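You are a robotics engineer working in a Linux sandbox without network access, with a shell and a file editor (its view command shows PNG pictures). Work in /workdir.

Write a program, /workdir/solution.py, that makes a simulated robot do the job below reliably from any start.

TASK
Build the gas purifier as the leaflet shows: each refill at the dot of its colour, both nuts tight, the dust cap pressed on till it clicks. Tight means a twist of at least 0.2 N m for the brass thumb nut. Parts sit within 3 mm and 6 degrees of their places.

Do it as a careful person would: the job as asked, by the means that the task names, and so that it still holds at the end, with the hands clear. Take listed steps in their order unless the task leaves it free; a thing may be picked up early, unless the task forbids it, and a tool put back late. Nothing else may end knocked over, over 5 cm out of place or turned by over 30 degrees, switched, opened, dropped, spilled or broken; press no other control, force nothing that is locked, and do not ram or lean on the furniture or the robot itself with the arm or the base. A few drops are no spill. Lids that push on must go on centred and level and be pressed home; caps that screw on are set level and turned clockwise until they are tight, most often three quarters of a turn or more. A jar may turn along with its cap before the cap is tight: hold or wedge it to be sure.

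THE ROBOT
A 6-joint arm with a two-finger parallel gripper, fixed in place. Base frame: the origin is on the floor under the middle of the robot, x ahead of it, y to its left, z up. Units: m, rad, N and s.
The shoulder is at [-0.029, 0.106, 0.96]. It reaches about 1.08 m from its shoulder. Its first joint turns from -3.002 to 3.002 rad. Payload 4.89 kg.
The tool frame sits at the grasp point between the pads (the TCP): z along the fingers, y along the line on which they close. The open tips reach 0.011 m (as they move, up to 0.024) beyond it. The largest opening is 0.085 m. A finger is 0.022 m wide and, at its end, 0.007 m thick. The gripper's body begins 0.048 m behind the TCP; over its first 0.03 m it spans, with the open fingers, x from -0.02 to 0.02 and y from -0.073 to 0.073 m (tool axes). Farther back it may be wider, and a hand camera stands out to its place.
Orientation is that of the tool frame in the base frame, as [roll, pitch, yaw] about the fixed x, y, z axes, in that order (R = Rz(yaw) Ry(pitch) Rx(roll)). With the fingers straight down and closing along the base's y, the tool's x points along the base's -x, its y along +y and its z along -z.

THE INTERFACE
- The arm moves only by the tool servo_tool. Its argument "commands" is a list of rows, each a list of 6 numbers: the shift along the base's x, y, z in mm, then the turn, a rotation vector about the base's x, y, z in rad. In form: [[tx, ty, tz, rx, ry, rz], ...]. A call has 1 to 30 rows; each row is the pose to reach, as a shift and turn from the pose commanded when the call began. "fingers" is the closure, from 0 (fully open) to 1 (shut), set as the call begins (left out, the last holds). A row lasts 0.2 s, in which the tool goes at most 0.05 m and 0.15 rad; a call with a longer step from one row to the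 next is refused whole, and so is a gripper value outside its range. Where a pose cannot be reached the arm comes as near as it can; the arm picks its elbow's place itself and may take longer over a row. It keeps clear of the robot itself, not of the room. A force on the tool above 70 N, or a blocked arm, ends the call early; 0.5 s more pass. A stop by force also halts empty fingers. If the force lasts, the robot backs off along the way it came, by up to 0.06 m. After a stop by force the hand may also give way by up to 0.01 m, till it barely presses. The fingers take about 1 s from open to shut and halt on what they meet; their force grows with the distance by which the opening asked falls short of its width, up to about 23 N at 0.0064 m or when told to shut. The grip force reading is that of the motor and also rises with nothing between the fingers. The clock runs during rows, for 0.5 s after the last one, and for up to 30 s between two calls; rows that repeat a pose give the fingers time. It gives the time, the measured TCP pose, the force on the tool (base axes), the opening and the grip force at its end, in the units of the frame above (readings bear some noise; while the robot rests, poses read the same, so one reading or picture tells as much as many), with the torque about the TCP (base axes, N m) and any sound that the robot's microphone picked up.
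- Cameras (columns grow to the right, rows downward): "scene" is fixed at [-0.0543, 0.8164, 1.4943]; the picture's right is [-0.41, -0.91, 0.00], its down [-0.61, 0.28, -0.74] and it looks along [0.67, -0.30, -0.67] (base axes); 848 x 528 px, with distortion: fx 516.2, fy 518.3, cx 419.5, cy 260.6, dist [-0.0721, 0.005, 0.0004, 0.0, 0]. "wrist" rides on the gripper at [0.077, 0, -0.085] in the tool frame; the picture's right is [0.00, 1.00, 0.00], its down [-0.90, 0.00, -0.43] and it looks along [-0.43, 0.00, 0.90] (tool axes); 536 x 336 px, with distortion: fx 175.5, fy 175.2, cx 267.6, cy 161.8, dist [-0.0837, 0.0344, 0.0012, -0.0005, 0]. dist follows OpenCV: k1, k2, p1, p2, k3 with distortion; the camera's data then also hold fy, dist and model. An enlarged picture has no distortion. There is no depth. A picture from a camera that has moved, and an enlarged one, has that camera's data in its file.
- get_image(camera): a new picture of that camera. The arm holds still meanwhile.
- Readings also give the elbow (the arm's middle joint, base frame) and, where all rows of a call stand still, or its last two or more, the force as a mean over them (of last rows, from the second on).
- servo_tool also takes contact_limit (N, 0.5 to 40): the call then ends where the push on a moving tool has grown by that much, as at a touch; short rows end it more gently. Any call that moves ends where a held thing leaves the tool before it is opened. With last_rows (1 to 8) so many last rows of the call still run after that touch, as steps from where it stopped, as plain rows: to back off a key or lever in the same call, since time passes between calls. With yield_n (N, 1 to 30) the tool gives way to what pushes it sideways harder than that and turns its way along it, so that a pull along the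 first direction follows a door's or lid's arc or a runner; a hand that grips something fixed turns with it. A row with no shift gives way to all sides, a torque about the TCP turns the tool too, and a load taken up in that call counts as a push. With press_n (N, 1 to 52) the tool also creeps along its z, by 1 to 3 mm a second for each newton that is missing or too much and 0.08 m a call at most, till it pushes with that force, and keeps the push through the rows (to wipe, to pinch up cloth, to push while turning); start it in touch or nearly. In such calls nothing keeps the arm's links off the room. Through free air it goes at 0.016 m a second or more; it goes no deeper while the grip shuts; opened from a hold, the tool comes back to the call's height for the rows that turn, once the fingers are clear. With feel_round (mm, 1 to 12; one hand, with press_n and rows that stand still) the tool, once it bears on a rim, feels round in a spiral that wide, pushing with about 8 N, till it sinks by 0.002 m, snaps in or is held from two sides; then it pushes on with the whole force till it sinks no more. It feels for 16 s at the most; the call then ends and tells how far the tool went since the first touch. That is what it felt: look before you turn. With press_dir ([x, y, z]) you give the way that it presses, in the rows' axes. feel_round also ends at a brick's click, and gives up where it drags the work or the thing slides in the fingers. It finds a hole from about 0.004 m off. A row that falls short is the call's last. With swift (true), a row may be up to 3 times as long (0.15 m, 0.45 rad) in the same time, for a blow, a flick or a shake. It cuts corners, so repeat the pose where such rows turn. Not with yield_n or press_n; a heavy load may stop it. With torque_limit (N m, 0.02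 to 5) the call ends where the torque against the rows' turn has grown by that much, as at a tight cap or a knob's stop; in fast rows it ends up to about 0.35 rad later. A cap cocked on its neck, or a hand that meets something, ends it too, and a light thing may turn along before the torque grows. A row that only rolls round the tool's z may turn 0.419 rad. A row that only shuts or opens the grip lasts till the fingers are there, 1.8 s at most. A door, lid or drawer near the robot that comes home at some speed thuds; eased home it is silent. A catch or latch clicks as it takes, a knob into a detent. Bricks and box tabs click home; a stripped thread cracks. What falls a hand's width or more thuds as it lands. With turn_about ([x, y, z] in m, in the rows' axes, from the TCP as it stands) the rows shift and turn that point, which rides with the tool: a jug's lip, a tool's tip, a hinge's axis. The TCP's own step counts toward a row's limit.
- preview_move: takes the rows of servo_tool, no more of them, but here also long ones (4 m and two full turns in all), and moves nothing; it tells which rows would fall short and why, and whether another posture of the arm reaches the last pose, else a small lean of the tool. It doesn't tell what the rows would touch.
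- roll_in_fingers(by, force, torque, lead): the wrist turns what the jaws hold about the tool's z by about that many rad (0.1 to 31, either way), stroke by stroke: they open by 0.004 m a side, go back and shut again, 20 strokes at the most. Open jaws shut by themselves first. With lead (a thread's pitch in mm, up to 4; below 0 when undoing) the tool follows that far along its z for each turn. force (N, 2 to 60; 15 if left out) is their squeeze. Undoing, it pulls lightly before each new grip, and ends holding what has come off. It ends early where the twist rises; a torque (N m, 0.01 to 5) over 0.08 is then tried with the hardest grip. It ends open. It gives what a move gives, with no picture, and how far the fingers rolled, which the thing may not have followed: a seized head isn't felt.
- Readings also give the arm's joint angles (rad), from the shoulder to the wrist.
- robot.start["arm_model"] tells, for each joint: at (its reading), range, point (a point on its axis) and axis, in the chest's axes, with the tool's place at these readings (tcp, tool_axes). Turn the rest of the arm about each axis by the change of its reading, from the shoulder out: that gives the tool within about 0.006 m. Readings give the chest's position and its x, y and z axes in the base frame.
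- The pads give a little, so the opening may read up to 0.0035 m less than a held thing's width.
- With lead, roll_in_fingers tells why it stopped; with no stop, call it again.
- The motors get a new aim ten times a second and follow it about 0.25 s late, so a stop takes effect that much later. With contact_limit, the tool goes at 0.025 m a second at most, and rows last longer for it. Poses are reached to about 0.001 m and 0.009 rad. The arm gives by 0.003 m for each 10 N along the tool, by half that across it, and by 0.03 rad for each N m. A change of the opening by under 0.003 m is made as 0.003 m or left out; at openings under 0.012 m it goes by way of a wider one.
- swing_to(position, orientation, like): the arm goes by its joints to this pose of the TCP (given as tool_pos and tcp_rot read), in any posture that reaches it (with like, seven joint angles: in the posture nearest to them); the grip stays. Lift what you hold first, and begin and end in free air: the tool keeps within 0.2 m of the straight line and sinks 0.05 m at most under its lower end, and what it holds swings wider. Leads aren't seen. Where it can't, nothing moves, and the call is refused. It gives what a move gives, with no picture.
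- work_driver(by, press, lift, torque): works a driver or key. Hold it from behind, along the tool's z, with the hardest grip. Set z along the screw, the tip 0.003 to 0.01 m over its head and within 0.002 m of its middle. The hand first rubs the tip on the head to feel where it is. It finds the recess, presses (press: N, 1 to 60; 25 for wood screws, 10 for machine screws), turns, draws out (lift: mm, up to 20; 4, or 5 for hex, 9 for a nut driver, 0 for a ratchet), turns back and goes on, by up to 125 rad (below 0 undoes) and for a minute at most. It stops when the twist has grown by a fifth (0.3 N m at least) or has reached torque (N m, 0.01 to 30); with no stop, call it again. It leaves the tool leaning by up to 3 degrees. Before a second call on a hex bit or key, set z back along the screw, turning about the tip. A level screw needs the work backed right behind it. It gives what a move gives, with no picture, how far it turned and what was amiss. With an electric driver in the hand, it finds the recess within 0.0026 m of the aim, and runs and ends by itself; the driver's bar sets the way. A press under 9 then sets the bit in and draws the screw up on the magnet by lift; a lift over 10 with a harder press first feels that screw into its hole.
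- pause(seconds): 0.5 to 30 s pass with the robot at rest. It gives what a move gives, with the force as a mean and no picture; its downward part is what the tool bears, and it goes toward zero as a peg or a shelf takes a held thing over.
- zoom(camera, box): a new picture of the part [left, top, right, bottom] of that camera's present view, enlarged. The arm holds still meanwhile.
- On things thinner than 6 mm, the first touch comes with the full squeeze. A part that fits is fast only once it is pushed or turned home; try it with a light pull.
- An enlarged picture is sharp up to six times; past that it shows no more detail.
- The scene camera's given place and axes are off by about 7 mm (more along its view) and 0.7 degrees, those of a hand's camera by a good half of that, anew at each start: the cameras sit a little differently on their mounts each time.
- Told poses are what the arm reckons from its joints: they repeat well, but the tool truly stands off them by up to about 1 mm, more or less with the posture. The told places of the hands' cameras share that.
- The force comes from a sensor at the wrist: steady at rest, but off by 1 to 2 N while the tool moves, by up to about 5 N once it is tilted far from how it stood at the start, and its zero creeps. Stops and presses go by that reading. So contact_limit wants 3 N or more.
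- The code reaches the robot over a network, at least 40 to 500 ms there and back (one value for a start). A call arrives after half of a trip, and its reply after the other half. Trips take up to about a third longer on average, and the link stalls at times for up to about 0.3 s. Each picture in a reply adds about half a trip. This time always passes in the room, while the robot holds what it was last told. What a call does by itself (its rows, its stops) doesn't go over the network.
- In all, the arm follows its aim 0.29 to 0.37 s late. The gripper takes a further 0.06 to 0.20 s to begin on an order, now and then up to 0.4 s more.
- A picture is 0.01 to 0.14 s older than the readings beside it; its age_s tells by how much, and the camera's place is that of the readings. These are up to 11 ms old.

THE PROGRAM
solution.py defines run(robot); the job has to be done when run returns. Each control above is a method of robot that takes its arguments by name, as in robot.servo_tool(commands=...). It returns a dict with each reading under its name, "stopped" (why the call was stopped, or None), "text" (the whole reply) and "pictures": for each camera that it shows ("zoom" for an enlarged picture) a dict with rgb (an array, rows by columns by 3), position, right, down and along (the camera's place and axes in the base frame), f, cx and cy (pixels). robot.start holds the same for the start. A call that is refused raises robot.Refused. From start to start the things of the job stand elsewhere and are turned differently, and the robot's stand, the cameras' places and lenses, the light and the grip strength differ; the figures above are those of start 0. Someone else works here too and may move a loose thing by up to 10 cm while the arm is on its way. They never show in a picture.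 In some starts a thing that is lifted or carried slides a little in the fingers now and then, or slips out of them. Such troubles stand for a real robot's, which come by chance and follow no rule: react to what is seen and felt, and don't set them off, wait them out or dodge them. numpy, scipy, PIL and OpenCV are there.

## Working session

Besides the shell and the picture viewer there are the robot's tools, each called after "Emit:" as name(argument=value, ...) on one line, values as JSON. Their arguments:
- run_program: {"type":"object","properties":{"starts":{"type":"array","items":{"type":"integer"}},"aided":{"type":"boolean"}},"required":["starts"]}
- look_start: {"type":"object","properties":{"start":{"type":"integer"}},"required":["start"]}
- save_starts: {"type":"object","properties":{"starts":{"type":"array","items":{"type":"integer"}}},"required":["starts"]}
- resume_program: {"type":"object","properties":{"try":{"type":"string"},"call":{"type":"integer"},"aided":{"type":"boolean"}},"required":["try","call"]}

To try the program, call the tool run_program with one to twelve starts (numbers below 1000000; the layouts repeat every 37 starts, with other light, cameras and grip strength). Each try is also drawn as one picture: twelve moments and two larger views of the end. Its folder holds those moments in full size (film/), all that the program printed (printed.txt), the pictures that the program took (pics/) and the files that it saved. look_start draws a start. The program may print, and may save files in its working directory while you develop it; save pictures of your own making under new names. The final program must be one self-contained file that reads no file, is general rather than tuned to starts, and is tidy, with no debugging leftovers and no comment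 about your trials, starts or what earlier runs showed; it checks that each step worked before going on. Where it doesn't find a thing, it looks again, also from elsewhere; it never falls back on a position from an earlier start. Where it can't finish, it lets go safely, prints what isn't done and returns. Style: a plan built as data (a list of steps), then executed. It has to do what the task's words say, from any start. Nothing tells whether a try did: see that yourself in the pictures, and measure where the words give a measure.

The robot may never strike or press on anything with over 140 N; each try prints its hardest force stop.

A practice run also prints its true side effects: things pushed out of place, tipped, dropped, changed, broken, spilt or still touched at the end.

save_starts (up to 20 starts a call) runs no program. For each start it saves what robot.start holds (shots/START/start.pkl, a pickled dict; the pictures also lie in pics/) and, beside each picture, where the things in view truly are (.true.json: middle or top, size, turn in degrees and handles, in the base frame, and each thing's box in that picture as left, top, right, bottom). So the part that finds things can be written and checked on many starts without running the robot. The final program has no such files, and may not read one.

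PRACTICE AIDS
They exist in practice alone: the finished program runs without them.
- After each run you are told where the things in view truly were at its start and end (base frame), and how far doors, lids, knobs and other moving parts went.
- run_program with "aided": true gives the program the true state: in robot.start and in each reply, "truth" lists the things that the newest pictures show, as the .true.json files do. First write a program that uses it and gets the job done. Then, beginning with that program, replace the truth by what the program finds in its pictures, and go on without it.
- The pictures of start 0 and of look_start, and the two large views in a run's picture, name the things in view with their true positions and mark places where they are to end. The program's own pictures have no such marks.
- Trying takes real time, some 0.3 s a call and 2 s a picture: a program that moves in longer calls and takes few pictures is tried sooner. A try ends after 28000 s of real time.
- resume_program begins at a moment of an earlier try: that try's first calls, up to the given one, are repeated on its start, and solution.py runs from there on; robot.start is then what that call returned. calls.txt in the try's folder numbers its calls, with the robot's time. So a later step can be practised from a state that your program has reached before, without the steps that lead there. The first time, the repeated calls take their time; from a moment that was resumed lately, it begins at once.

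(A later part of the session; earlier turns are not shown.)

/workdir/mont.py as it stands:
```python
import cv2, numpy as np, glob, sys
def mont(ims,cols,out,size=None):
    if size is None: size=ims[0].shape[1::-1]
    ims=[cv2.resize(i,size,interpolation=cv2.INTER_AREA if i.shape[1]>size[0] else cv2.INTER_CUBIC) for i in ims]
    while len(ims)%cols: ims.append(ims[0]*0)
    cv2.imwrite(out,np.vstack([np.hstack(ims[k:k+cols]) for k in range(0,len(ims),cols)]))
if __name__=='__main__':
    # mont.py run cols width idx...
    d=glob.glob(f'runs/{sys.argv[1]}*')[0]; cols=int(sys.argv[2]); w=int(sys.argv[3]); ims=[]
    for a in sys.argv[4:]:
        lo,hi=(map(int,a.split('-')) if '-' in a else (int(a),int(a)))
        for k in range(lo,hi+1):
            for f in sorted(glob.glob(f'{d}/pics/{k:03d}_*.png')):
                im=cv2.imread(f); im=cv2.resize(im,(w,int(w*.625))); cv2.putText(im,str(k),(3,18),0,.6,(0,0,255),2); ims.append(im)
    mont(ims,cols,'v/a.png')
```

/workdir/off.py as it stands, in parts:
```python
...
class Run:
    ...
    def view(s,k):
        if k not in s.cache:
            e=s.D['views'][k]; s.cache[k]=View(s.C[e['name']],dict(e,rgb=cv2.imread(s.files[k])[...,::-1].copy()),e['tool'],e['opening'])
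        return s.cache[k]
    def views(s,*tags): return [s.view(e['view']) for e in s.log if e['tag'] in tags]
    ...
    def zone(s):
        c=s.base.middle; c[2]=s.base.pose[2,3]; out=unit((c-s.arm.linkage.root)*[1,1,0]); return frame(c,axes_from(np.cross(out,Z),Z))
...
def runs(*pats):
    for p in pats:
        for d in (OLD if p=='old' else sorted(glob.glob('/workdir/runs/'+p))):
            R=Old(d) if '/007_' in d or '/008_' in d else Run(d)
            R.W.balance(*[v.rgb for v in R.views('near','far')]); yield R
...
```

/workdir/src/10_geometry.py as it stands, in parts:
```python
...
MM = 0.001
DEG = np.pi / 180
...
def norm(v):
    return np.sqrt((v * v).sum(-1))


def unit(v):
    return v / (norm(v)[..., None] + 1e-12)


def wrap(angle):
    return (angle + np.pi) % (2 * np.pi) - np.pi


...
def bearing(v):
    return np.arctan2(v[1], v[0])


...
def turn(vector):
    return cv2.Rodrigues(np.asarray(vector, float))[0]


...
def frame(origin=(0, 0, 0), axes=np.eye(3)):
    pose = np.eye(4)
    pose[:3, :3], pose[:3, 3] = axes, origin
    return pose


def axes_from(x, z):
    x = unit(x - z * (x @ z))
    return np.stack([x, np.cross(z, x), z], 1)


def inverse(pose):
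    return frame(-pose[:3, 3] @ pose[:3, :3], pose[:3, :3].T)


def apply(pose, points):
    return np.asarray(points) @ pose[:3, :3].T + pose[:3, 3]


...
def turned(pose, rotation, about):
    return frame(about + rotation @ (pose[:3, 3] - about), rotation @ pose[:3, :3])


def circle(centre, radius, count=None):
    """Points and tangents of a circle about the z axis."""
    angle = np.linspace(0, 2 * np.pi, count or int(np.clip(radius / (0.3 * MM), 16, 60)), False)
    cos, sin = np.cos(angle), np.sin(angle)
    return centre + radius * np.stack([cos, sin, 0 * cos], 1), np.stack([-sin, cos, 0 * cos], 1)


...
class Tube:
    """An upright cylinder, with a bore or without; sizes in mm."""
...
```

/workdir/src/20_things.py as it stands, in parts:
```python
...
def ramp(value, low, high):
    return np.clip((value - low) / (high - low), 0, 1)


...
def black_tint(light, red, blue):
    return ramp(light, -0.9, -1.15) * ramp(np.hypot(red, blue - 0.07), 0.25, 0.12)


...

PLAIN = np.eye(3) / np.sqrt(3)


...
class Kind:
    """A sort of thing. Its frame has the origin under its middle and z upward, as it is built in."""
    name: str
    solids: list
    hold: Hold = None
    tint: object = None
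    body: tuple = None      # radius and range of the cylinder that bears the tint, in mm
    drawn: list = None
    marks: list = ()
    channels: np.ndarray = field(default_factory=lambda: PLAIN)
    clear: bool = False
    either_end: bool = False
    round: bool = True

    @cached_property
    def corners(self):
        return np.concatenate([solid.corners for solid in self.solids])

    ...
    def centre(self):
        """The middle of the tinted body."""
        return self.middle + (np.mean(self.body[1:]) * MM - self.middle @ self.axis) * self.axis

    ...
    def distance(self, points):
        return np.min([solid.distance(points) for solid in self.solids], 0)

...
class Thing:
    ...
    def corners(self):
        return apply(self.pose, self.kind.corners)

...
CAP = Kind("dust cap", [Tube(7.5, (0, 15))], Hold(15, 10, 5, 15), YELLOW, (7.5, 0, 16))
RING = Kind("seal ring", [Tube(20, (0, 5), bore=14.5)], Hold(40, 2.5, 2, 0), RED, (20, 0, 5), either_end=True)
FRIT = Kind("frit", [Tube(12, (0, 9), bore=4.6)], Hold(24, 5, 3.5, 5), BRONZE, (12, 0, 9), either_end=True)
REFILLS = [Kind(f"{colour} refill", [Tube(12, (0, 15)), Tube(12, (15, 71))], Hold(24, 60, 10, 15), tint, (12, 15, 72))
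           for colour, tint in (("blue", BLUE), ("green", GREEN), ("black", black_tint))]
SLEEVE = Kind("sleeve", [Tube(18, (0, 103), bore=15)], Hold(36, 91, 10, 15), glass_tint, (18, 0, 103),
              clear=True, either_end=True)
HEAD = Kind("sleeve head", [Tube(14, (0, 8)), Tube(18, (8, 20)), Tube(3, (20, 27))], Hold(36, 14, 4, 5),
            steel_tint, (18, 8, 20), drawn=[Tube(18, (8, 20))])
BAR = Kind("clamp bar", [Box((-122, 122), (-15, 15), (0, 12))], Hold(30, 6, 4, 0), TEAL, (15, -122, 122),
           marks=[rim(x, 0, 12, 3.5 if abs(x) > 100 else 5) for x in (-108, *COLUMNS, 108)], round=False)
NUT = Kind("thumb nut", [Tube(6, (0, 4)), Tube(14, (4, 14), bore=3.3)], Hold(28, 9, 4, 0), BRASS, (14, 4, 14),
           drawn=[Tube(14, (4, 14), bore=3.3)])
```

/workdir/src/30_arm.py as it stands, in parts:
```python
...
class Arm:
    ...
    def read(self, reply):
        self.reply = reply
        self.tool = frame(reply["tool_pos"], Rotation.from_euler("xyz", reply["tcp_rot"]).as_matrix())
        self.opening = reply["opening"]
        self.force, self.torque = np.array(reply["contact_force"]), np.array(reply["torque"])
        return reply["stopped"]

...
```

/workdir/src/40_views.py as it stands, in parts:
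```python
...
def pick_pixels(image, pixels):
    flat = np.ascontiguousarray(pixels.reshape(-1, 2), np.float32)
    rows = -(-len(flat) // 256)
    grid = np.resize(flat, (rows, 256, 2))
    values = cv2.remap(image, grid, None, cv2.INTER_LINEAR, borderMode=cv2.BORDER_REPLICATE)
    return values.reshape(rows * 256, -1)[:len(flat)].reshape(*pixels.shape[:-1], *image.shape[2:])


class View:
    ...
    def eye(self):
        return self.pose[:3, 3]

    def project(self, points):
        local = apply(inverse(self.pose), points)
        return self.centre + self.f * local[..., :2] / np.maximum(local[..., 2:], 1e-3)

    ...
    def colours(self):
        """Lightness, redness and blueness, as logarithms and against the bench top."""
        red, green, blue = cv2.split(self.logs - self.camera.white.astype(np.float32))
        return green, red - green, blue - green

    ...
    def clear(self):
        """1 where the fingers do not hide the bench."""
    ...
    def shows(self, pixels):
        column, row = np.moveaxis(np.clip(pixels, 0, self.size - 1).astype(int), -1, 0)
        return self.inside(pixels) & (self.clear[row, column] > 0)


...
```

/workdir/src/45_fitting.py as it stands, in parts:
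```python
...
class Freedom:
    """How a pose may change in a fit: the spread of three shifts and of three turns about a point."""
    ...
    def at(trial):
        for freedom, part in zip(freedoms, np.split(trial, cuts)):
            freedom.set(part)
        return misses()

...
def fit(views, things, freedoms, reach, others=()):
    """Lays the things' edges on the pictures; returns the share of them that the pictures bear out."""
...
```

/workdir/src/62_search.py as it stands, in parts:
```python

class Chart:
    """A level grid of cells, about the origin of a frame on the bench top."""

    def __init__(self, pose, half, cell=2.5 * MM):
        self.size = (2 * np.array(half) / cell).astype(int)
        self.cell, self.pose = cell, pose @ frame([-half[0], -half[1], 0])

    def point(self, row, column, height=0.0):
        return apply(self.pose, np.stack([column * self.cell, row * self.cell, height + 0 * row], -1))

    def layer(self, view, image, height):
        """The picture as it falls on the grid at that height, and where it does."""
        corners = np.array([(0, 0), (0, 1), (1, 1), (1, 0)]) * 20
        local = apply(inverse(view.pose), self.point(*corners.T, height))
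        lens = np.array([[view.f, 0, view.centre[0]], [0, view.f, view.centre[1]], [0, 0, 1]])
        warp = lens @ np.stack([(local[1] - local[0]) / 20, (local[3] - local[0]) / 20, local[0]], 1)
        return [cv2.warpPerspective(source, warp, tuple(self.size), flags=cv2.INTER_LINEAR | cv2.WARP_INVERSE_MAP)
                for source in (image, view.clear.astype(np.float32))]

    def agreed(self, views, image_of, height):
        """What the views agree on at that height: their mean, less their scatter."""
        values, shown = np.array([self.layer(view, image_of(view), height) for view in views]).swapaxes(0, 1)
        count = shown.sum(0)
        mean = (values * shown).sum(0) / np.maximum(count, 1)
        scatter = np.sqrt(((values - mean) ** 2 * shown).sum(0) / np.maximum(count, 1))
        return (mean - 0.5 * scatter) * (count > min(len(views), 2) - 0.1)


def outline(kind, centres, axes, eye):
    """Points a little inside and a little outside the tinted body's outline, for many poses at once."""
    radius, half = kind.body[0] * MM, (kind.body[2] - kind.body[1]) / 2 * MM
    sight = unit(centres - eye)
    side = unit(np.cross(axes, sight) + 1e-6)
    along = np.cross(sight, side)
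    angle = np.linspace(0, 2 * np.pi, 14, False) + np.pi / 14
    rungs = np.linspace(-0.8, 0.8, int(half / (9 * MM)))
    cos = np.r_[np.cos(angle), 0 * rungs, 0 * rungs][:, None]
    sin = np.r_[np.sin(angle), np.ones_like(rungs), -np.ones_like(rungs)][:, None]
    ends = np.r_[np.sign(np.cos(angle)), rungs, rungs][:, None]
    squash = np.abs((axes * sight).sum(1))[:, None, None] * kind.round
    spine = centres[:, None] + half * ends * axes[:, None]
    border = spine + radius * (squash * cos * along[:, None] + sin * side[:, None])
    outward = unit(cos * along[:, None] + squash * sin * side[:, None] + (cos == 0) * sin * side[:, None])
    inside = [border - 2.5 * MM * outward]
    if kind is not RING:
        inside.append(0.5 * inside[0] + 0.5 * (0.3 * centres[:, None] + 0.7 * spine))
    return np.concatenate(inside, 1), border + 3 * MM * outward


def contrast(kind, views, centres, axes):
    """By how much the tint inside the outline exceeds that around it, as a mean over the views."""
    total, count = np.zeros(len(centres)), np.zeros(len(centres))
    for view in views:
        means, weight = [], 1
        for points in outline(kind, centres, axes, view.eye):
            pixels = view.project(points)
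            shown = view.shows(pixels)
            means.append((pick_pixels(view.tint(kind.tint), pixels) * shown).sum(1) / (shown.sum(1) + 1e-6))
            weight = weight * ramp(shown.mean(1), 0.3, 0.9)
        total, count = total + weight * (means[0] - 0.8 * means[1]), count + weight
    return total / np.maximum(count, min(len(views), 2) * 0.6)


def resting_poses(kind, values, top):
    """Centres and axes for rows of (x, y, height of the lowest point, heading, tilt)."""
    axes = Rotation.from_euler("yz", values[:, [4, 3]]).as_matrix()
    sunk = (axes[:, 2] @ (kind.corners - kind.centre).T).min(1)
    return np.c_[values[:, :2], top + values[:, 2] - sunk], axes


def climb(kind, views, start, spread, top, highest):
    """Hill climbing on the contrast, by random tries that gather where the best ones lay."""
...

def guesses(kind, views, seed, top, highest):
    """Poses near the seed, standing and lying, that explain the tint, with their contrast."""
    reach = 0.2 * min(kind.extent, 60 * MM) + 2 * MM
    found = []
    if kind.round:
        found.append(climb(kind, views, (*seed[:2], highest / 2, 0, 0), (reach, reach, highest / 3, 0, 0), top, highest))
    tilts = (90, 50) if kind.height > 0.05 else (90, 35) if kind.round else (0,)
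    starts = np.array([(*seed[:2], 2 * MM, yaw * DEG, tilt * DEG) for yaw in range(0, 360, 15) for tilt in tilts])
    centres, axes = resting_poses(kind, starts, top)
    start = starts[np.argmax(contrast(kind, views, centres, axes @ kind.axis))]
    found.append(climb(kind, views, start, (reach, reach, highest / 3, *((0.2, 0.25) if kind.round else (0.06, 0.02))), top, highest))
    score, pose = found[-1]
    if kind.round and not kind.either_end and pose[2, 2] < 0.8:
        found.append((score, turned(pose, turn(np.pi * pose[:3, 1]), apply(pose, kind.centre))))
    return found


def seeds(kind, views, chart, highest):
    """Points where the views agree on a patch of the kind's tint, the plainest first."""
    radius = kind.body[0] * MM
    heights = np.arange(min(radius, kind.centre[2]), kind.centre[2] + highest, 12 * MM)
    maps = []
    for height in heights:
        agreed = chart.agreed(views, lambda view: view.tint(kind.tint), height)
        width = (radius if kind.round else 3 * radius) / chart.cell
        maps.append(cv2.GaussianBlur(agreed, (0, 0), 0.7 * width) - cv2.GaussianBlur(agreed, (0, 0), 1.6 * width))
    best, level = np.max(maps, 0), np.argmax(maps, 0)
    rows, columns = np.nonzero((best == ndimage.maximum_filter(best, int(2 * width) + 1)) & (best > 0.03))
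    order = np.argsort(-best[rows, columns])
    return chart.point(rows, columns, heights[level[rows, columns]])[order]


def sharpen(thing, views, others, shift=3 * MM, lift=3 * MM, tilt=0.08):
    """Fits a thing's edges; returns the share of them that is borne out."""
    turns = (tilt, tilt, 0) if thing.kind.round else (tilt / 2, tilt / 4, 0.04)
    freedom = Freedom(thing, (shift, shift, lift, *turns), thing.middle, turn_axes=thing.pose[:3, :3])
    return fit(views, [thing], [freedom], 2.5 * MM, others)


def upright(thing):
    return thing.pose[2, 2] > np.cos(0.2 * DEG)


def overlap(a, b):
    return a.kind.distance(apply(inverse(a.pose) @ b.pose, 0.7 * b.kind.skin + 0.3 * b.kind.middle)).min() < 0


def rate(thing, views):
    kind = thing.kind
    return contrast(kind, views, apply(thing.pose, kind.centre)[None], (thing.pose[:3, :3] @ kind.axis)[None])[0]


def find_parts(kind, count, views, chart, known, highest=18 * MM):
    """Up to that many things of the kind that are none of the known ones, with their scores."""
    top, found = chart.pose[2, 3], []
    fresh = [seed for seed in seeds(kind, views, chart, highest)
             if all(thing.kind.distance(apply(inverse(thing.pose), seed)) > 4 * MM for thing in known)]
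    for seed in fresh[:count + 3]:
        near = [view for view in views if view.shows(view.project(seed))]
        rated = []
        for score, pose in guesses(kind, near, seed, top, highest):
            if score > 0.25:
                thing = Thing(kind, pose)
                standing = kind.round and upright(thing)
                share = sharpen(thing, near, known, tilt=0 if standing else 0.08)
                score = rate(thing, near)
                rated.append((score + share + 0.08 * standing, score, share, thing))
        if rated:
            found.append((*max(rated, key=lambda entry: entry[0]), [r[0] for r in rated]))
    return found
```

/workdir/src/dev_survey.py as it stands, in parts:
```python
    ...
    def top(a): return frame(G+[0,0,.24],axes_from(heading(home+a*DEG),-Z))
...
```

View /workdir/v/a.png

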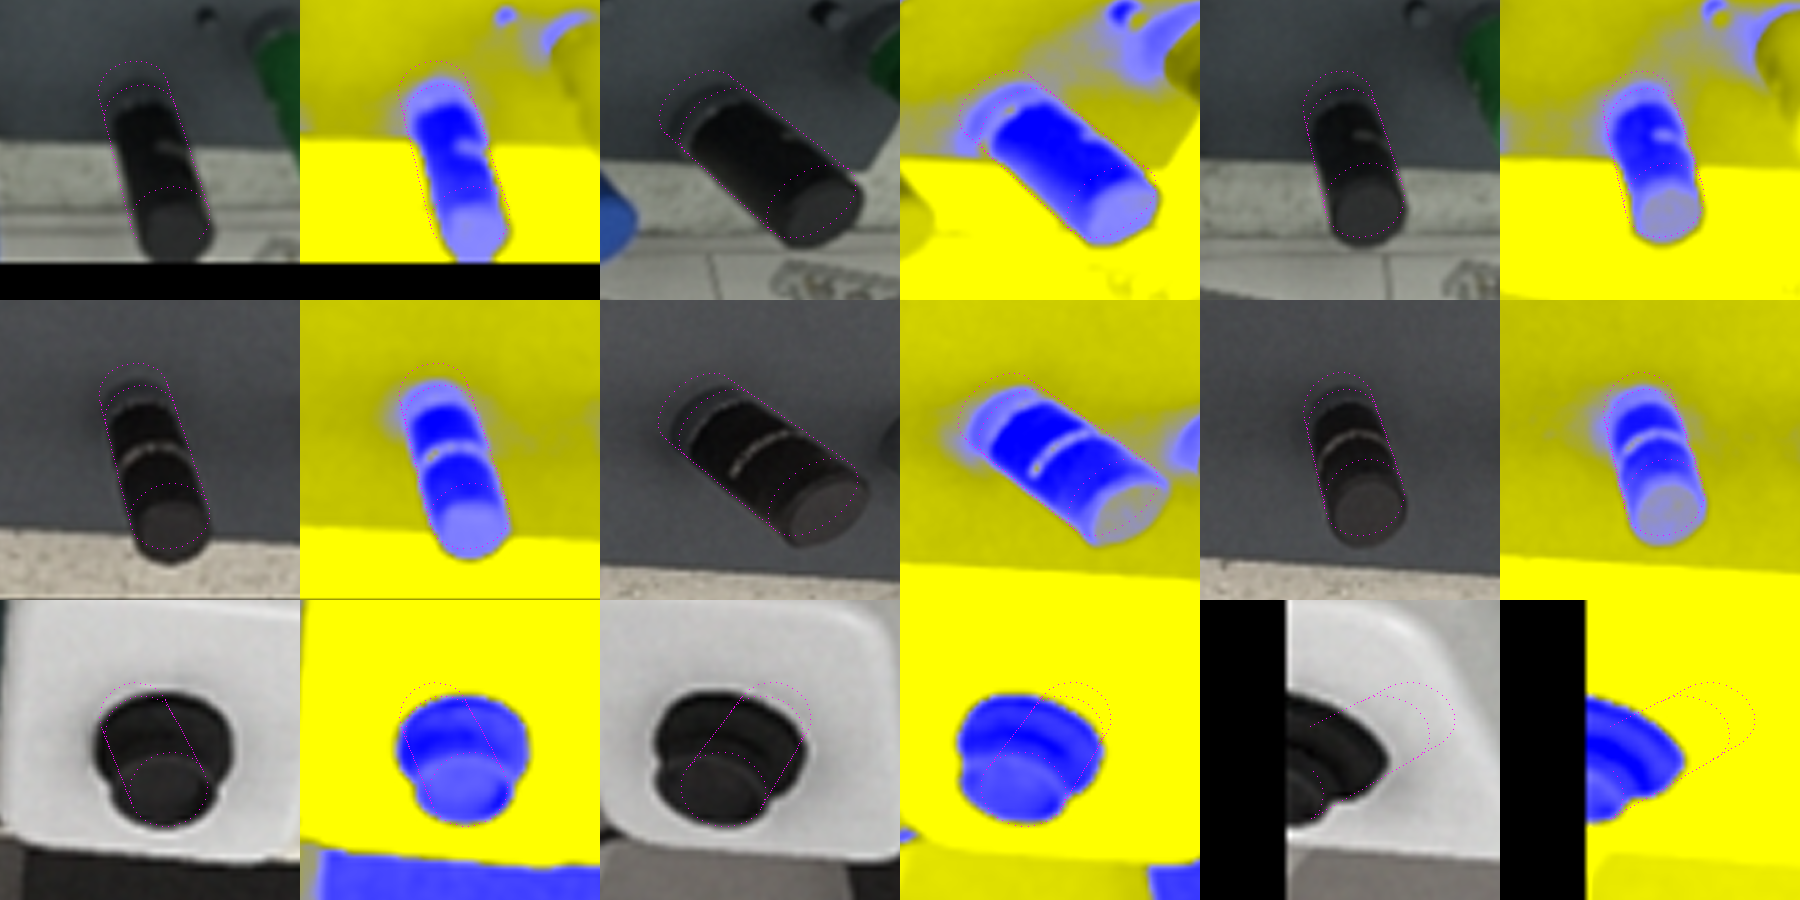

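```bash
cd /workdir && python3 - <<'E'
s=open('src/20_things.py').read()
s=s.replace('''    drawn: list = None
''','''    skirt: float = 0        # how far the thing goes on below that cylinder, in mm
    drawn: list = None
''')
s=s.replace("tint, (12, 15, 72))","tint, (12, 14, 72), 14)").replace("[Tube(12, (0, 15)), Tube(12, (15, 71))]","[Tube(12, (0, 14)), Tube(12, (14, 71))]").replace("steel_tint, (18, 8, 20), drawn","steel_tint, (18, 8, 20), 3, drawn")
s=s.replace("ramp(light, -0.9, -1.15) *","ramp(light, -0.8, -1.15) *")
s=s.replace("              clear=True, either_end=True)","              channels=np.array([(0.4, 0.4, 0.4), (-2.2, 3.4, -1.2)]).T, clear=True, either_end=True)")
s=s.replace("    channels: np.ndarray = field(default_factory=lambda: PLAIN)","    channels: np.ndarray = field(default_factory=lambda: np.eye(3) / np.sqrt(3))").replace("PLAIN = np.eye(3) / np.sqrt(3)\n","")
open('src/20_things.py','w').write(s)
s=open('src/62_search.py').read()
s=s.replace("border + 3 * MM * outward","border + 3 * MM * outward - kind.skirt * MM * (ends == -1) * axes[:, None]").replace("means[0] - 0.8 * means[1]","means[0] - means[1]")
a=s.index('def guesses('); b=s.index('def seeds(')
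s=s[:a]+'''def guesses(kind, views, seed, top, highest):
    """Poses near the seed that explain the tint: (contrast, pose, whether it rests flat)."""
    reach = 0.2 * min(kind.extent, 60 * MM) + 2 * MM

    def search(tilt, leeway, ceiling, headings):
        starts = np.array([(*seed[:2], ceiling / 2, yaw * DEG, tilt * DEG) for yaw in headings])
        centres, axes = resting_poses(kind, starts, top)
        start = starts[np.argmax(contrast(kind, views, centres, axes @ kind.axis))]
        swivel = 0 if len(headings) == 1 else 0.2 if kind.round else 0.06
        spread = (reach, reach, ceiling / 3, swivel, leeway)
        return *climb(kind, views, start, spread, top, ceiling), not leeway

    around, low = range(0, 360, 15), highest - 8 * MM
    if not kind.round:
        return [search(0, 0.02, highest, around)]
    found = [search(0, 0, highest, [0])]
    if found[0][0] < 0.85:
        found += [search(90, 0, low, around), search(60 if kind.height > 0.05 else 35, 0.3, low, around)]
    for score, pose, flat in found[1:]:
        over = turned(pose, turn(np.pi * pose[:3, 1]), apply(pose, kind.centre))
        if not kind.either_end and apply(over, kind.corners)[:, 2].min() > top - 4 * MM:
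            found.append((score, over, flat))
    return found


'''+s[b:]
a=s.index('def upright('); b=s.index('def overlap(')
s=s[:a]+s[b:]
a=s.index('def find_parts(')
s=s[:a]+'''def identify(kind, views, seed, known, top, highest):
    """The likeliest thing of the kind near the seed, and how sure it is: contrast and edges, up to 1 each."""
    options = guesses(kind, views, seed, top, highest)
    least = max(0.25, max(option[0] for option in options) - 0.2)
    best = (0.0, None)
    for score, pose, flat in options:
        if score >= least:
            thing = Thing(kind, pose)
            share = sharpen(thing, views, known, flat)
            sunk = max(top - thing.corners[:, 2].min() - 2 * MM, 0)
            sureness = rate(thing, views) + share - 0.15 * (kind.round and not flat) - 30 * sunk
            thing.note = (round(score, 2), round(share, 2), flat)
            best = max(best, (sureness, thing), key=lambda pair: pair[0])
    return best


def find_parts(kind, count, views, chart, known, highest=18 * MM):
    """Things of the kind that are none of the known ones, the surest first, with how sure they are."""
    found = []
    fresh = [seed for seed in seeds(kind, views, chart, highest)
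             if all(thing.kind.distance(apply(inverse(thing.pose), seed)) > 4 * MM for thing in known)]
    for seed in fresh[:count + 4]:
        near = [view for view in views if view.shows(view.project(seed))]
        sureness, thing = identify(kind, near, seed, known, chart.pose[2, 3], highest)
        if sureness > 0.7 and not any(overlap(other, thing) for other in known):
            rivals = [pair for pair in found if overlap(pair[1], thing)]
            if all(sureness > pair[0] for pair in rivals):
                found = [pair for pair in found if pair not in rivals] + [(sureness, thing)]
        if sum(pair[0] > 1.3 for pair in found) >= count:
            break
    return sorted(found, key=lambda pair: -pair[0])
'''
a=s.index('def sharpen('); b=s.index('def overlap(')
s=s[:a]+'''def sharpen(thing, views, others, flat, shift=3 * MM, lift=3 * MM, tilt=0.08):
    """Fits a thing's edges; returns the share of them that is borne out. Flat things keep their tilt."""
    if not thing.kind.round:
        turns, axes = (tilt / 4, tilt / 4, 0.04), thing.pose[:3, :3]
    elif flat:
        turns, axes = (0, 0, tilt * (abs(thing.pose[2, 2]) < 0.5)), np.eye(3)
    else:
        turns, axes = (tilt, tilt, 0), thing.pose[:3, :3]
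    freedom = Freedom(thing, (shift, shift, lift, *turns), thing.middle, turn_axes=axes)
    return fit(views, [thing], [freedom], 2.5 * MM, others)


'''+s[b:]
open('src/62_search.py','w').write(s)
E
cat > v/t5.py <<'E'
exec(open('off.py').read())
ORDER=[(BAR,1),(RING,3),(CAP,1),(NUT,2),(FRIT,3),(REFILLS[0],1),(REFILLS[1],1),(REFILLS[2],1),(HEAD,3),(SLEEVE,3)]
TN={'seal ring':'red','frit':'bro','blue refill':'blu','green refill':'gre','black refill':'bla','sleeve':'cle','sleeve head':'sle'}
for R in runs(*sys.argv[1:]):
    V=R.views('near','far'); ch=Chart(R.zone,(.62,.33)); known=[R.base]; t=time.time(); msgs=[]
    for kind,n in ORDER:
        F=find_parts(kind,n,V,ch,known)
        if len(F)<n: msgs.append('MISSING %s %d'%(kind.name,len(F)))
        for k,(sure,th) in enumerate(F[:n+1]):
            T=[x for x in R.truth if x['name'][:3]==TN.get(kind.name)]
            x=min(T,key=lambda x:norm(np.array(x['centre'])-th.middle)) if T else None
            e=norm(np.array(x['centre'])-th.middle)*1000 if x else -1; tl=np.arccos(th.pose[2,2])/DEG
            te=abs(min(tl,180-tl)-min(x['tilt'],180-x['tilt'])) if x else tl
            if x and x['tilt']>20 and not kind.either_end: te=max(te,abs(wrap(bearing(th.pose[:3,2])-x['yaw']*DEG-np.pi/2))/DEG if 0 else 0)
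            if (k<n and (e>4.5 or te>4 or sure<1.1)) or (k>=n and sure>F[n-1][0]-.25):
                msgs.append('%s%s %.2f%s e%.1f z%.1f t%.0f/%s'%('' if k<n else '~',kind.name,sure,tuple(map(float,th.note)),e,(th.corners[:,2].min()-R.zone[2,3])*1000,tl,x and x['tilt']))
            if k<n: known.append(th)
    print(R.n,'%.0fs'%(time.time()-t),'; '.join(msgs),flush=True)
E
export OMP_NUM_THREADS=1; python3 v/t5.py '011_*' '008_start[68]' '007_*' > v/o1.txt & python3 v/t5.py '008_start??' > v/o2.txt; wait; cat v/o1.txt v/o2.txt
```

```text
22 20s sleeve 0.91(0.5, 0.41, 1.0) e3.1 z0.0 t0/0
24 20s black refill 1.04(0.58, 0.5, 1.0) e17.2 z5.1 t90/82; sleeve head 1.54(0.89, 0.66, 1.0) e11.4 z19.5 t0/0; sleeve 1.08(0.65, 0.44, 1.0) e2.5 z1.3 t0/0; sleeve 1.06(0.64, 0.42, 1.0) e2.8 z1.3 t0/0; sleeve 0.93(0.5, 0.43, 1.0) e2.5 z5.6 t0/0
3 17s black refill 1.07(0.76, 0.34, 1.0) e9.7 z-1.6 t0/0; sleeve 1.02(0.66, 0.38, 1.0) e2.6 z1.0 t0/0; sleeve 0.98(0.62, 0.34, 1.0) e2.0 z-0.8 t0/0
8 25s clamp bar 1.35(0.88, 0.48, 0.0) e-1.0 z22.2 t7/None; black refill 1.22(0.79, 0.58, 0.0) e3.9 z-1.1 t28/42; sleeve 1.08(0.72, 0.37, 1.0) e3.8 z1.3 t0/0; sleeve 1.05(0.68, 0.37, 1.0) e3.6 z1.1 t0/0; sleeve 1.00(0.68, 0.33, 1.0) e4.8 z2.3 t0/0
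6 15s MISSING clamp bar 0; thumb nut 0.73(0.32, 0.43, 1.0) e-1.0 z1.4 t90/None; green refill 1.65(1.0, 0.68, 1.0) e6.7 z2.1 t0/0; black refill 1.20(0.7, 0.59, 1.0) e7.9 z1.3 t0/0; sleeve 1.03(0.67, 0.38, 1.0) e2.3 z-1.1 t0/0; sleeve 1.02(0.6, 0.47, 1.0) e3.0 z-3.3 t90/90
8 11s MISSING clamp bar 0; thumb nut 0.78(0.3, 0.64, 0.0) e-1.0 z4.6 t122/None; green refill 1.47(0.96, 0.69, 0.0) e22.7 z3.2 t118/90; black refill 1.43(0.84, 0.56, 1.0) e28.0 z11.7 t90/42; sleeve 1.07(0.72, 0.34, 1.0) e3.6 z-1.5 t0/0; sleeve 1.04(0.67, 0.39, 1.0) e3.2 z1.5 t0/0; sleeve 0.97(0.63, 0.35, 1.0) e2.6 z0.6 t0/0
14 16s clamp bar 1.40(0.94, 0.55, 0.0) e-1.0 z14.7 t6/None; green refill 1.28(0.88, 0.58, 0.0) e20.1 z-0.3 t62/90; black refill 1.23(0.81, 0.42, 1.0) e6.1 z1.6 t0/0; sleeve 1.09(0.58, 0.51, 1.0) e1.6 z-0.4 t0/0
31 12s green refill 1.39(0.87, 0.61, 1.0) e12.9 z3.1 t90/70; black refill 1.17(0.85, 0.49, 0.0) e5.6 z2.7 t7/0; sleeve 0.91(0.52, 0.41, 1.0) e1.5 z6.4 t0/0; sleeve 0.87(0.52, 0.34, 1.0) e2.5 z-2.2 t0/0
11 14s MISSING clamp bar 0; thumb nut 0.81(0.37, 0.48, 1.0) e-1.0 z-0.5 t90/None
12 10s MISSING clamp bar 0; sleeve 1.20(0.79, 0.49, 1.0) e36.2 z8.9 t90/0; sleeve 1.10(0.65, 0.46, 1.0) e0.7 z6.0 t0/0
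13 14s clamp bar 0.72(0.48, 0.27, 0.0) e-1.0 z17.6 t5/None; black refill 1.19(0.85, 0.51, 0.0) e7.1 z2.1 t8/0; sleeve 1.03(0.62, 0.41, 1.0) e0.9 z-0.4 t0/0; sleeve 0.92(0.48, 0.44, 1.0) e4.4 z2.7 t0/0
15 12s clamp bar 1.04(0.62, 0.45, 0.0) e-1.0 z11.4 t4/None; thumb nut 0.82(0.34, 0.64, 0.0) e-1.0 z2.4 t122/None; green refill 1.62(0.99, 0.67, 1.0) e8.3 z1.5 t0/0; black refill 1.21(0.86, 0.45, 1.0) e5.9 z3.3 t0/0; sleeve 1.10(0.6, 0.54, 1.0) e4.3 z-3.6 t90/90; sleeve 0.99(0.59, 0.4, 1.0) e1.4 z0.0 t0/0
21 16s MISSING clamp bar 0; blue refill 1.30(0.72, 0.65, 1.0) e12.4 z-0.1 t90/87; green refill 1.53(0.99, 0.58, 1.0) e4.7 z4.1 t0/0; black refill 1.20(0.89, 0.38, 1.0) e4.5 z2.0 t0/0; sleeve 1.10(0.62, 0.48, 1.0) e4.1 z2.4 t0/0
23 14s MISSING clamp bar 0; sleeve 1.04(0.64, 0.39, 1.0) e2.9 z-0.3 t0/0
24 13s MISSING clamp bar 0; green refill 1.60(0.99, 0.65, 1.0) e7.8 z1.1 t0/0; black refill 1.08(0.59, 0.53, 1.0) e8.4 z3.1 t90/82; sleeve 0.96(0.58, 0.38, 1.0) e1.8 z0.3 t0/0; sleeve 0.94(0.48, 0.46, 1.0) e2.0 z-1.1 t0/0; sleeve 0.93(0.56, 0.38, 1.0) e3.0 z4.5 t0/0
27 10s green refill 1.49(0.96, 0.53, 1.0) e4.9 z2.7 t0/0
29 10s clamp bar 0.96(0.82, 0.27, 0.0) e-1.0 z3.7 t0/None; black refill 1.32(0.67, 0.7, 1.0) e4.6 z-1.4 t90/90
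32 16s MISSING clamp bar 0; MISSING thumb nut 1; black refill 1.12(0.76, 0.37, 1.0) e6.3 z2.7 t0/0; sleeve 1.03(0.68, 0.33, 1.0) e3.9 z-2.1 t0/0; sleeve 0.89(0.52, 0.37, 1.0) e2.3 z0.2 t0/0
```

```bash
cd /workdir && cat > src/55_depth.py <<'E'


# ---------------------------------------------------------------------------------------------
# The lie of the bench: what stands about, and where it is bare
# ---------------------------------------------------------------------------------------------

STEREO_RANGE = 176          # pixels
BOARD = 8 * MM              # the thickness of the dark boards


class Chart:
    """A level grid of cells, about the origin of a frame on the bench top."""

    def __init__(self, pose, half, cell=2.5 * MM):
        self.size = (2 * np.array(half) / cell).astype(int)
        self.cell, self.pose = cell, pose @ frame([-half[0], -half[1], 0])

    def point(self, row, column, height=0.0):
        return apply(self.pose, np.stack([column * self.cell, row * self.cell, height + 0 * row], -1))

    def layers(self, views, image_of, height):
        """Each view's image as it falls on the grid at that height, and where it does."""
        found = []
        for view in views:
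            origin, across, down = apply(inverse(view.pose), self.point(*np.array([(0, 0, 1), (0, 1, 0)]), height))
            lens = np.array([[view.f, 0, view.centre[0]], [0, view.f, view.centre[1]], [0, 0, 1]])
            warp = lens @ np.stack([across - origin, down - origin, origin], 1)
            found.append([cv2.warpPerspective(image, warp, tuple(self.size), flags=cv2.WARP_INVERSE_MAP | 1)
                          for image in (image_of(view), view.clear.astype(np.float32))])
        return np.array(found).swapaxes(0, 1)

    def agreed(self, views, image_of, height):
        """What the views agree on at that height: their mean, less half their scatter."""
        values, shown = self.layers(views, image_of, height)
        count = shown.sum(0)
        mean = (values * shown).sum(0) / np.maximum(count, 1)
        scatter = np.sqrt(((values - mean) ** 2 * shown).sum(0) / np.maximum(count, 1))
        return (mean - 0.5 * scatter) * (count > min(len(views), 2) - 0.1)


def fine_detail(view):
    bright = np.exp(view.colours[0])
    return bright - cv2.GaussianBlur(bright, (0, 0), 4)


def stereo(left, right):
    """Points on the patterned surfaces that two views from side by side agree on."""
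    baseline = right.eye - left.eye
    axes = axes_from(baseline, unit(np.cross(baseline, left.pose[:3, 1])))
    column, row = np.meshgrid(np.arange(left.size[0] + STEREO_RANGE), np.arange(left.size[1]))
    flat = (np.stack([column - STEREO_RANGE, row], -1) - left.centre) / left.f
    rays = np.concatenate([flat, np.ones_like(flat[..., :1])], -1) @ axes.T
    details, shown = [], []
    for view in left, right:
        pixels = view.project(view.eye + rays)
        shown.append(view.shows(pixels))
        details.append(pick_pixels(fine_detail(view), pixels) * shown[-1])
    matcher = cv2.StereoSGBM_create(16, STEREO_RANGE - 16, 7, 400, 3200, 1, 63, 15, 60, 1)
    shift = matcher.compute(*(np.clip(128 + 500 * detail, 0, 255).astype(np.uint8) for detail in details)) / 16
    patterned = cv2.blur(np.abs(cv2.Sobel(details[0], -1, 1, 0)), (7, 7)) > 0.05
    good = (shift > 16) & patterned & shown[0] & shown[1][row, np.maximum(column - shift, 0).astype(int)]
    return left.eye + rays[good] * (left.f * norm(baseline) / shift[good])[:, None]


def find_clutter(views, zone):
    """Points on all that stands up from the bench, where two pairs in a row of views agree."""
    cell, corner, shape = 6 * MM, np.array([-0.72, -0.3, 16 * MM]), (240, 130, 55)
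    filled, backed = np.zeros(shape, bool), np.zeros(shape, np.uint8)
    for left, right in zip(views, views[1:]):
        cells = np.floor((apply(inverse(zone), stereo(left, right)) - corner) / cell).astype(int)
        counts = np.zeros(shape, np.uint16)
        np.add.at(counts, tuple(cells[((cells >= 0) & (cells < shape)).all(1)].T), 1)
        filled |= counts > 2
        backed += ndimage.binary_dilation(counts > 2)
    return apply(zone, corner + (np.argwhere(filled & (backed > 1)) + 0.5) * cell)


def find_boards(views, chart):
    """Points on the tops of the dark boards."""
    dark = chart.agreed(views, lambda view: ramp(view.colours[0], -0.45, -0.6), BOARD) > 0.6
    rows, columns = np.nonzero(ndimage.binary_opening(dark, iterations=3)[::2, ::2])
    return chart.point(2 * rows, 2 * columns, BOARD)


def find_bare(views, chart):
    """Points on the bench top, and how far around each the views show nothing but its speckle."""
    details, shown = chart.layers(views, fine_detail, 0)
    lights = chart.layers(views, lambda view: view.colours[0], 0)[0]
    bare = np.zeros(details.shape[1:], bool)
    for k in range(len(views) - 1):
        a, b = details[k:k + 2]
        ab, aa, bb = (cv2.GaussianBlur(product, (0, 0), 3) for product in (a * b, a * a, b * b))
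        bare |= ((ab > 0.25 * (aa + bb)) & (aa < 0.05 ** 2) & (shown[k:k + 2].min(0) > 0.9)
                 & (lights[k:k + 2].min(0) > -0.45))
    width = ndimage.distance_transform_edt(np.pad(ndimage.binary_closing(bare, iterations=3), 1))[1:-1, 1:-1]
    rows, columns = np.nonzero(width[::4, ::4] * chart.cell > 20 * MM)
    return chart.point(4 * rows, 4 * columns), width[4 * rows, 4 * columns] * chart.cell
E
python3 - <<'E'
s=open('/workdir/src/62_search.py').read()
a=s.index('class Chart'); b=s.index('def outline(')
open('/workdir/src/62_search.py','w').write(s[:a]+s[b:])
E
cat > v/t2.py <<'E'
exec(open('off.py').read())
ims=[]
for R in runs(*sys.argv[1:]):
    V=R.views('near','far'); M=R.zone; t=time.time(); ch=Chart(M,(.62,.33))
    c=find_clutter(R.views('far'),M); b=find_boards(V,ch); p,w=find_bare(V,ch); print(time.time()-t,len(c),len(b),len(p))
    im=np.full((560,940,3),255,np.uint8); P=lambda q:(int(470+q[0]*700),int(340-q[1]*700))
    for q in apply(inverse(M),b): cv2.circle(im,P(q),1,(90,90,90),-1)
    for q,x in zip(apply(inverse(M),p),w): cv2.circle(im,P(q),3,(0,200,0) if x>.05 else (150,255,150) if x>.035 else (220,255,220),-1)
    c=apply(inverse(M),c); c=c[np.argsort(c[:,2])]
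    for q in c: cv2.circle(im,P(q),2,cv2.applyColorMap(np.uint8([[np.sqrt(q[2]/.35)*255]]),cv2.COLORMAP_TURBO)[0,0].tolist(),-1)
    for t in R.truth: cv2.circle(im,P(apply(inverse(M),t['centre'])),8,(255,0,255),1)
    ims.append(im)
mont(ims,2,'v/a.png')
E
python3 v/t2.py '011_*'
```

```text
Still running in the background as job /tmp/bash_jobs.1000/811881a65880 (pid 2768).
```

View /workdir/v/a.png

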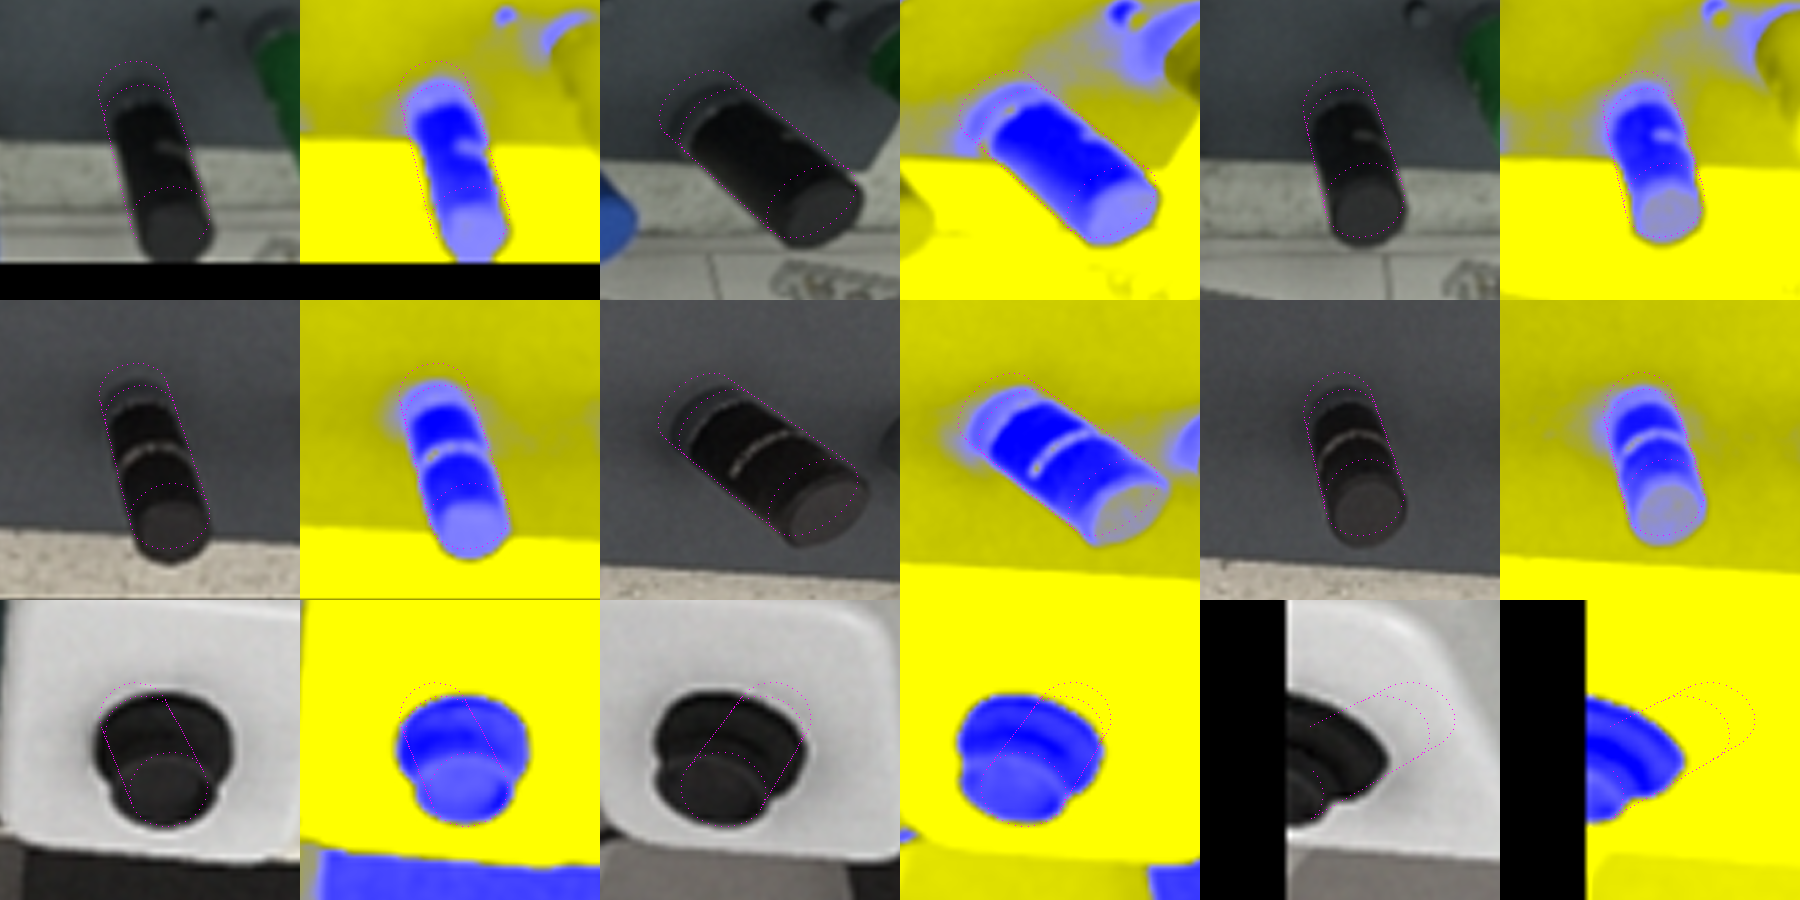

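```bash
cd /workdir && ps aux --sort=-%cpu | head -4 | cut -c1-200; kill -- -$(cat /tmp/bash_jobs.1000/811881a65880/pid); cat /tmp/bash_jobs.1000/811881a65880/std*; sleep 1; timeout -s INT 25 python3 v/t2.py '011_start8' 2>&1 | tail -12
```

```text
USER       PID %CPU %MEM    VSZ   RSS TTY      STAT START   TIME COMMAND
root         1  0.3  0.2  62464 11440 ?        S<Ll 03:13   0:16 /process_api --firecracker-init --addr 0.0.0.0:2024 --max-ws-buffer-size 32768 --block-local-connections --log-vsock-port 5002 --contro
3.1233878135681152 9377 4558 2108
Traceback (most recent call last):
  File "/workdir/v/t2.py", line 10, in <module>
    for q in c: cv2.circle(im,P(q),2,cv2.applyColorMap(np.uint8([[np.sqrt(q[2]/.35)*255]]),cv2.COLORMAP_TURBO)[0,0].tolist(),-1)
                                     ~~~~~~~~~~~~~~~~~^^^^^^^^^^^^^^^^^^^^^^^^^^^^^^^^^^^^^^^^^^^^^^^^^^^^^^^^
KeyboardInterrupt
```

```bash
cd /workdir && sed -i 's/for q in c: cv2.circle(im,P(q),2,cv2.applyColorMap(np.uint8(\[\[np.sqrt(q\[2\]\/.35)\*255\]\]),cv2.COLORMAP_TURBO)\[0,0\].tolist(),-1)/for q,k in zip(c,cv2.applyColorMap(np.uint8(np.sqrt(c[:,2:]\/.35)*255),cv2.COLORMAP_TURBO)[:,0]): cv2.circle(im,P(q),2,k.tolist(),-1)/' v/t2.py && timeout 100 python3 v/t2.py '011_*'
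```

```text
5.319233655929565 9910 5231 2011
3.4844412803649902 8620 5379 2058
4.043620824813843 9321 5073 1749
3.9261810779571533 9377 4558 2108
```

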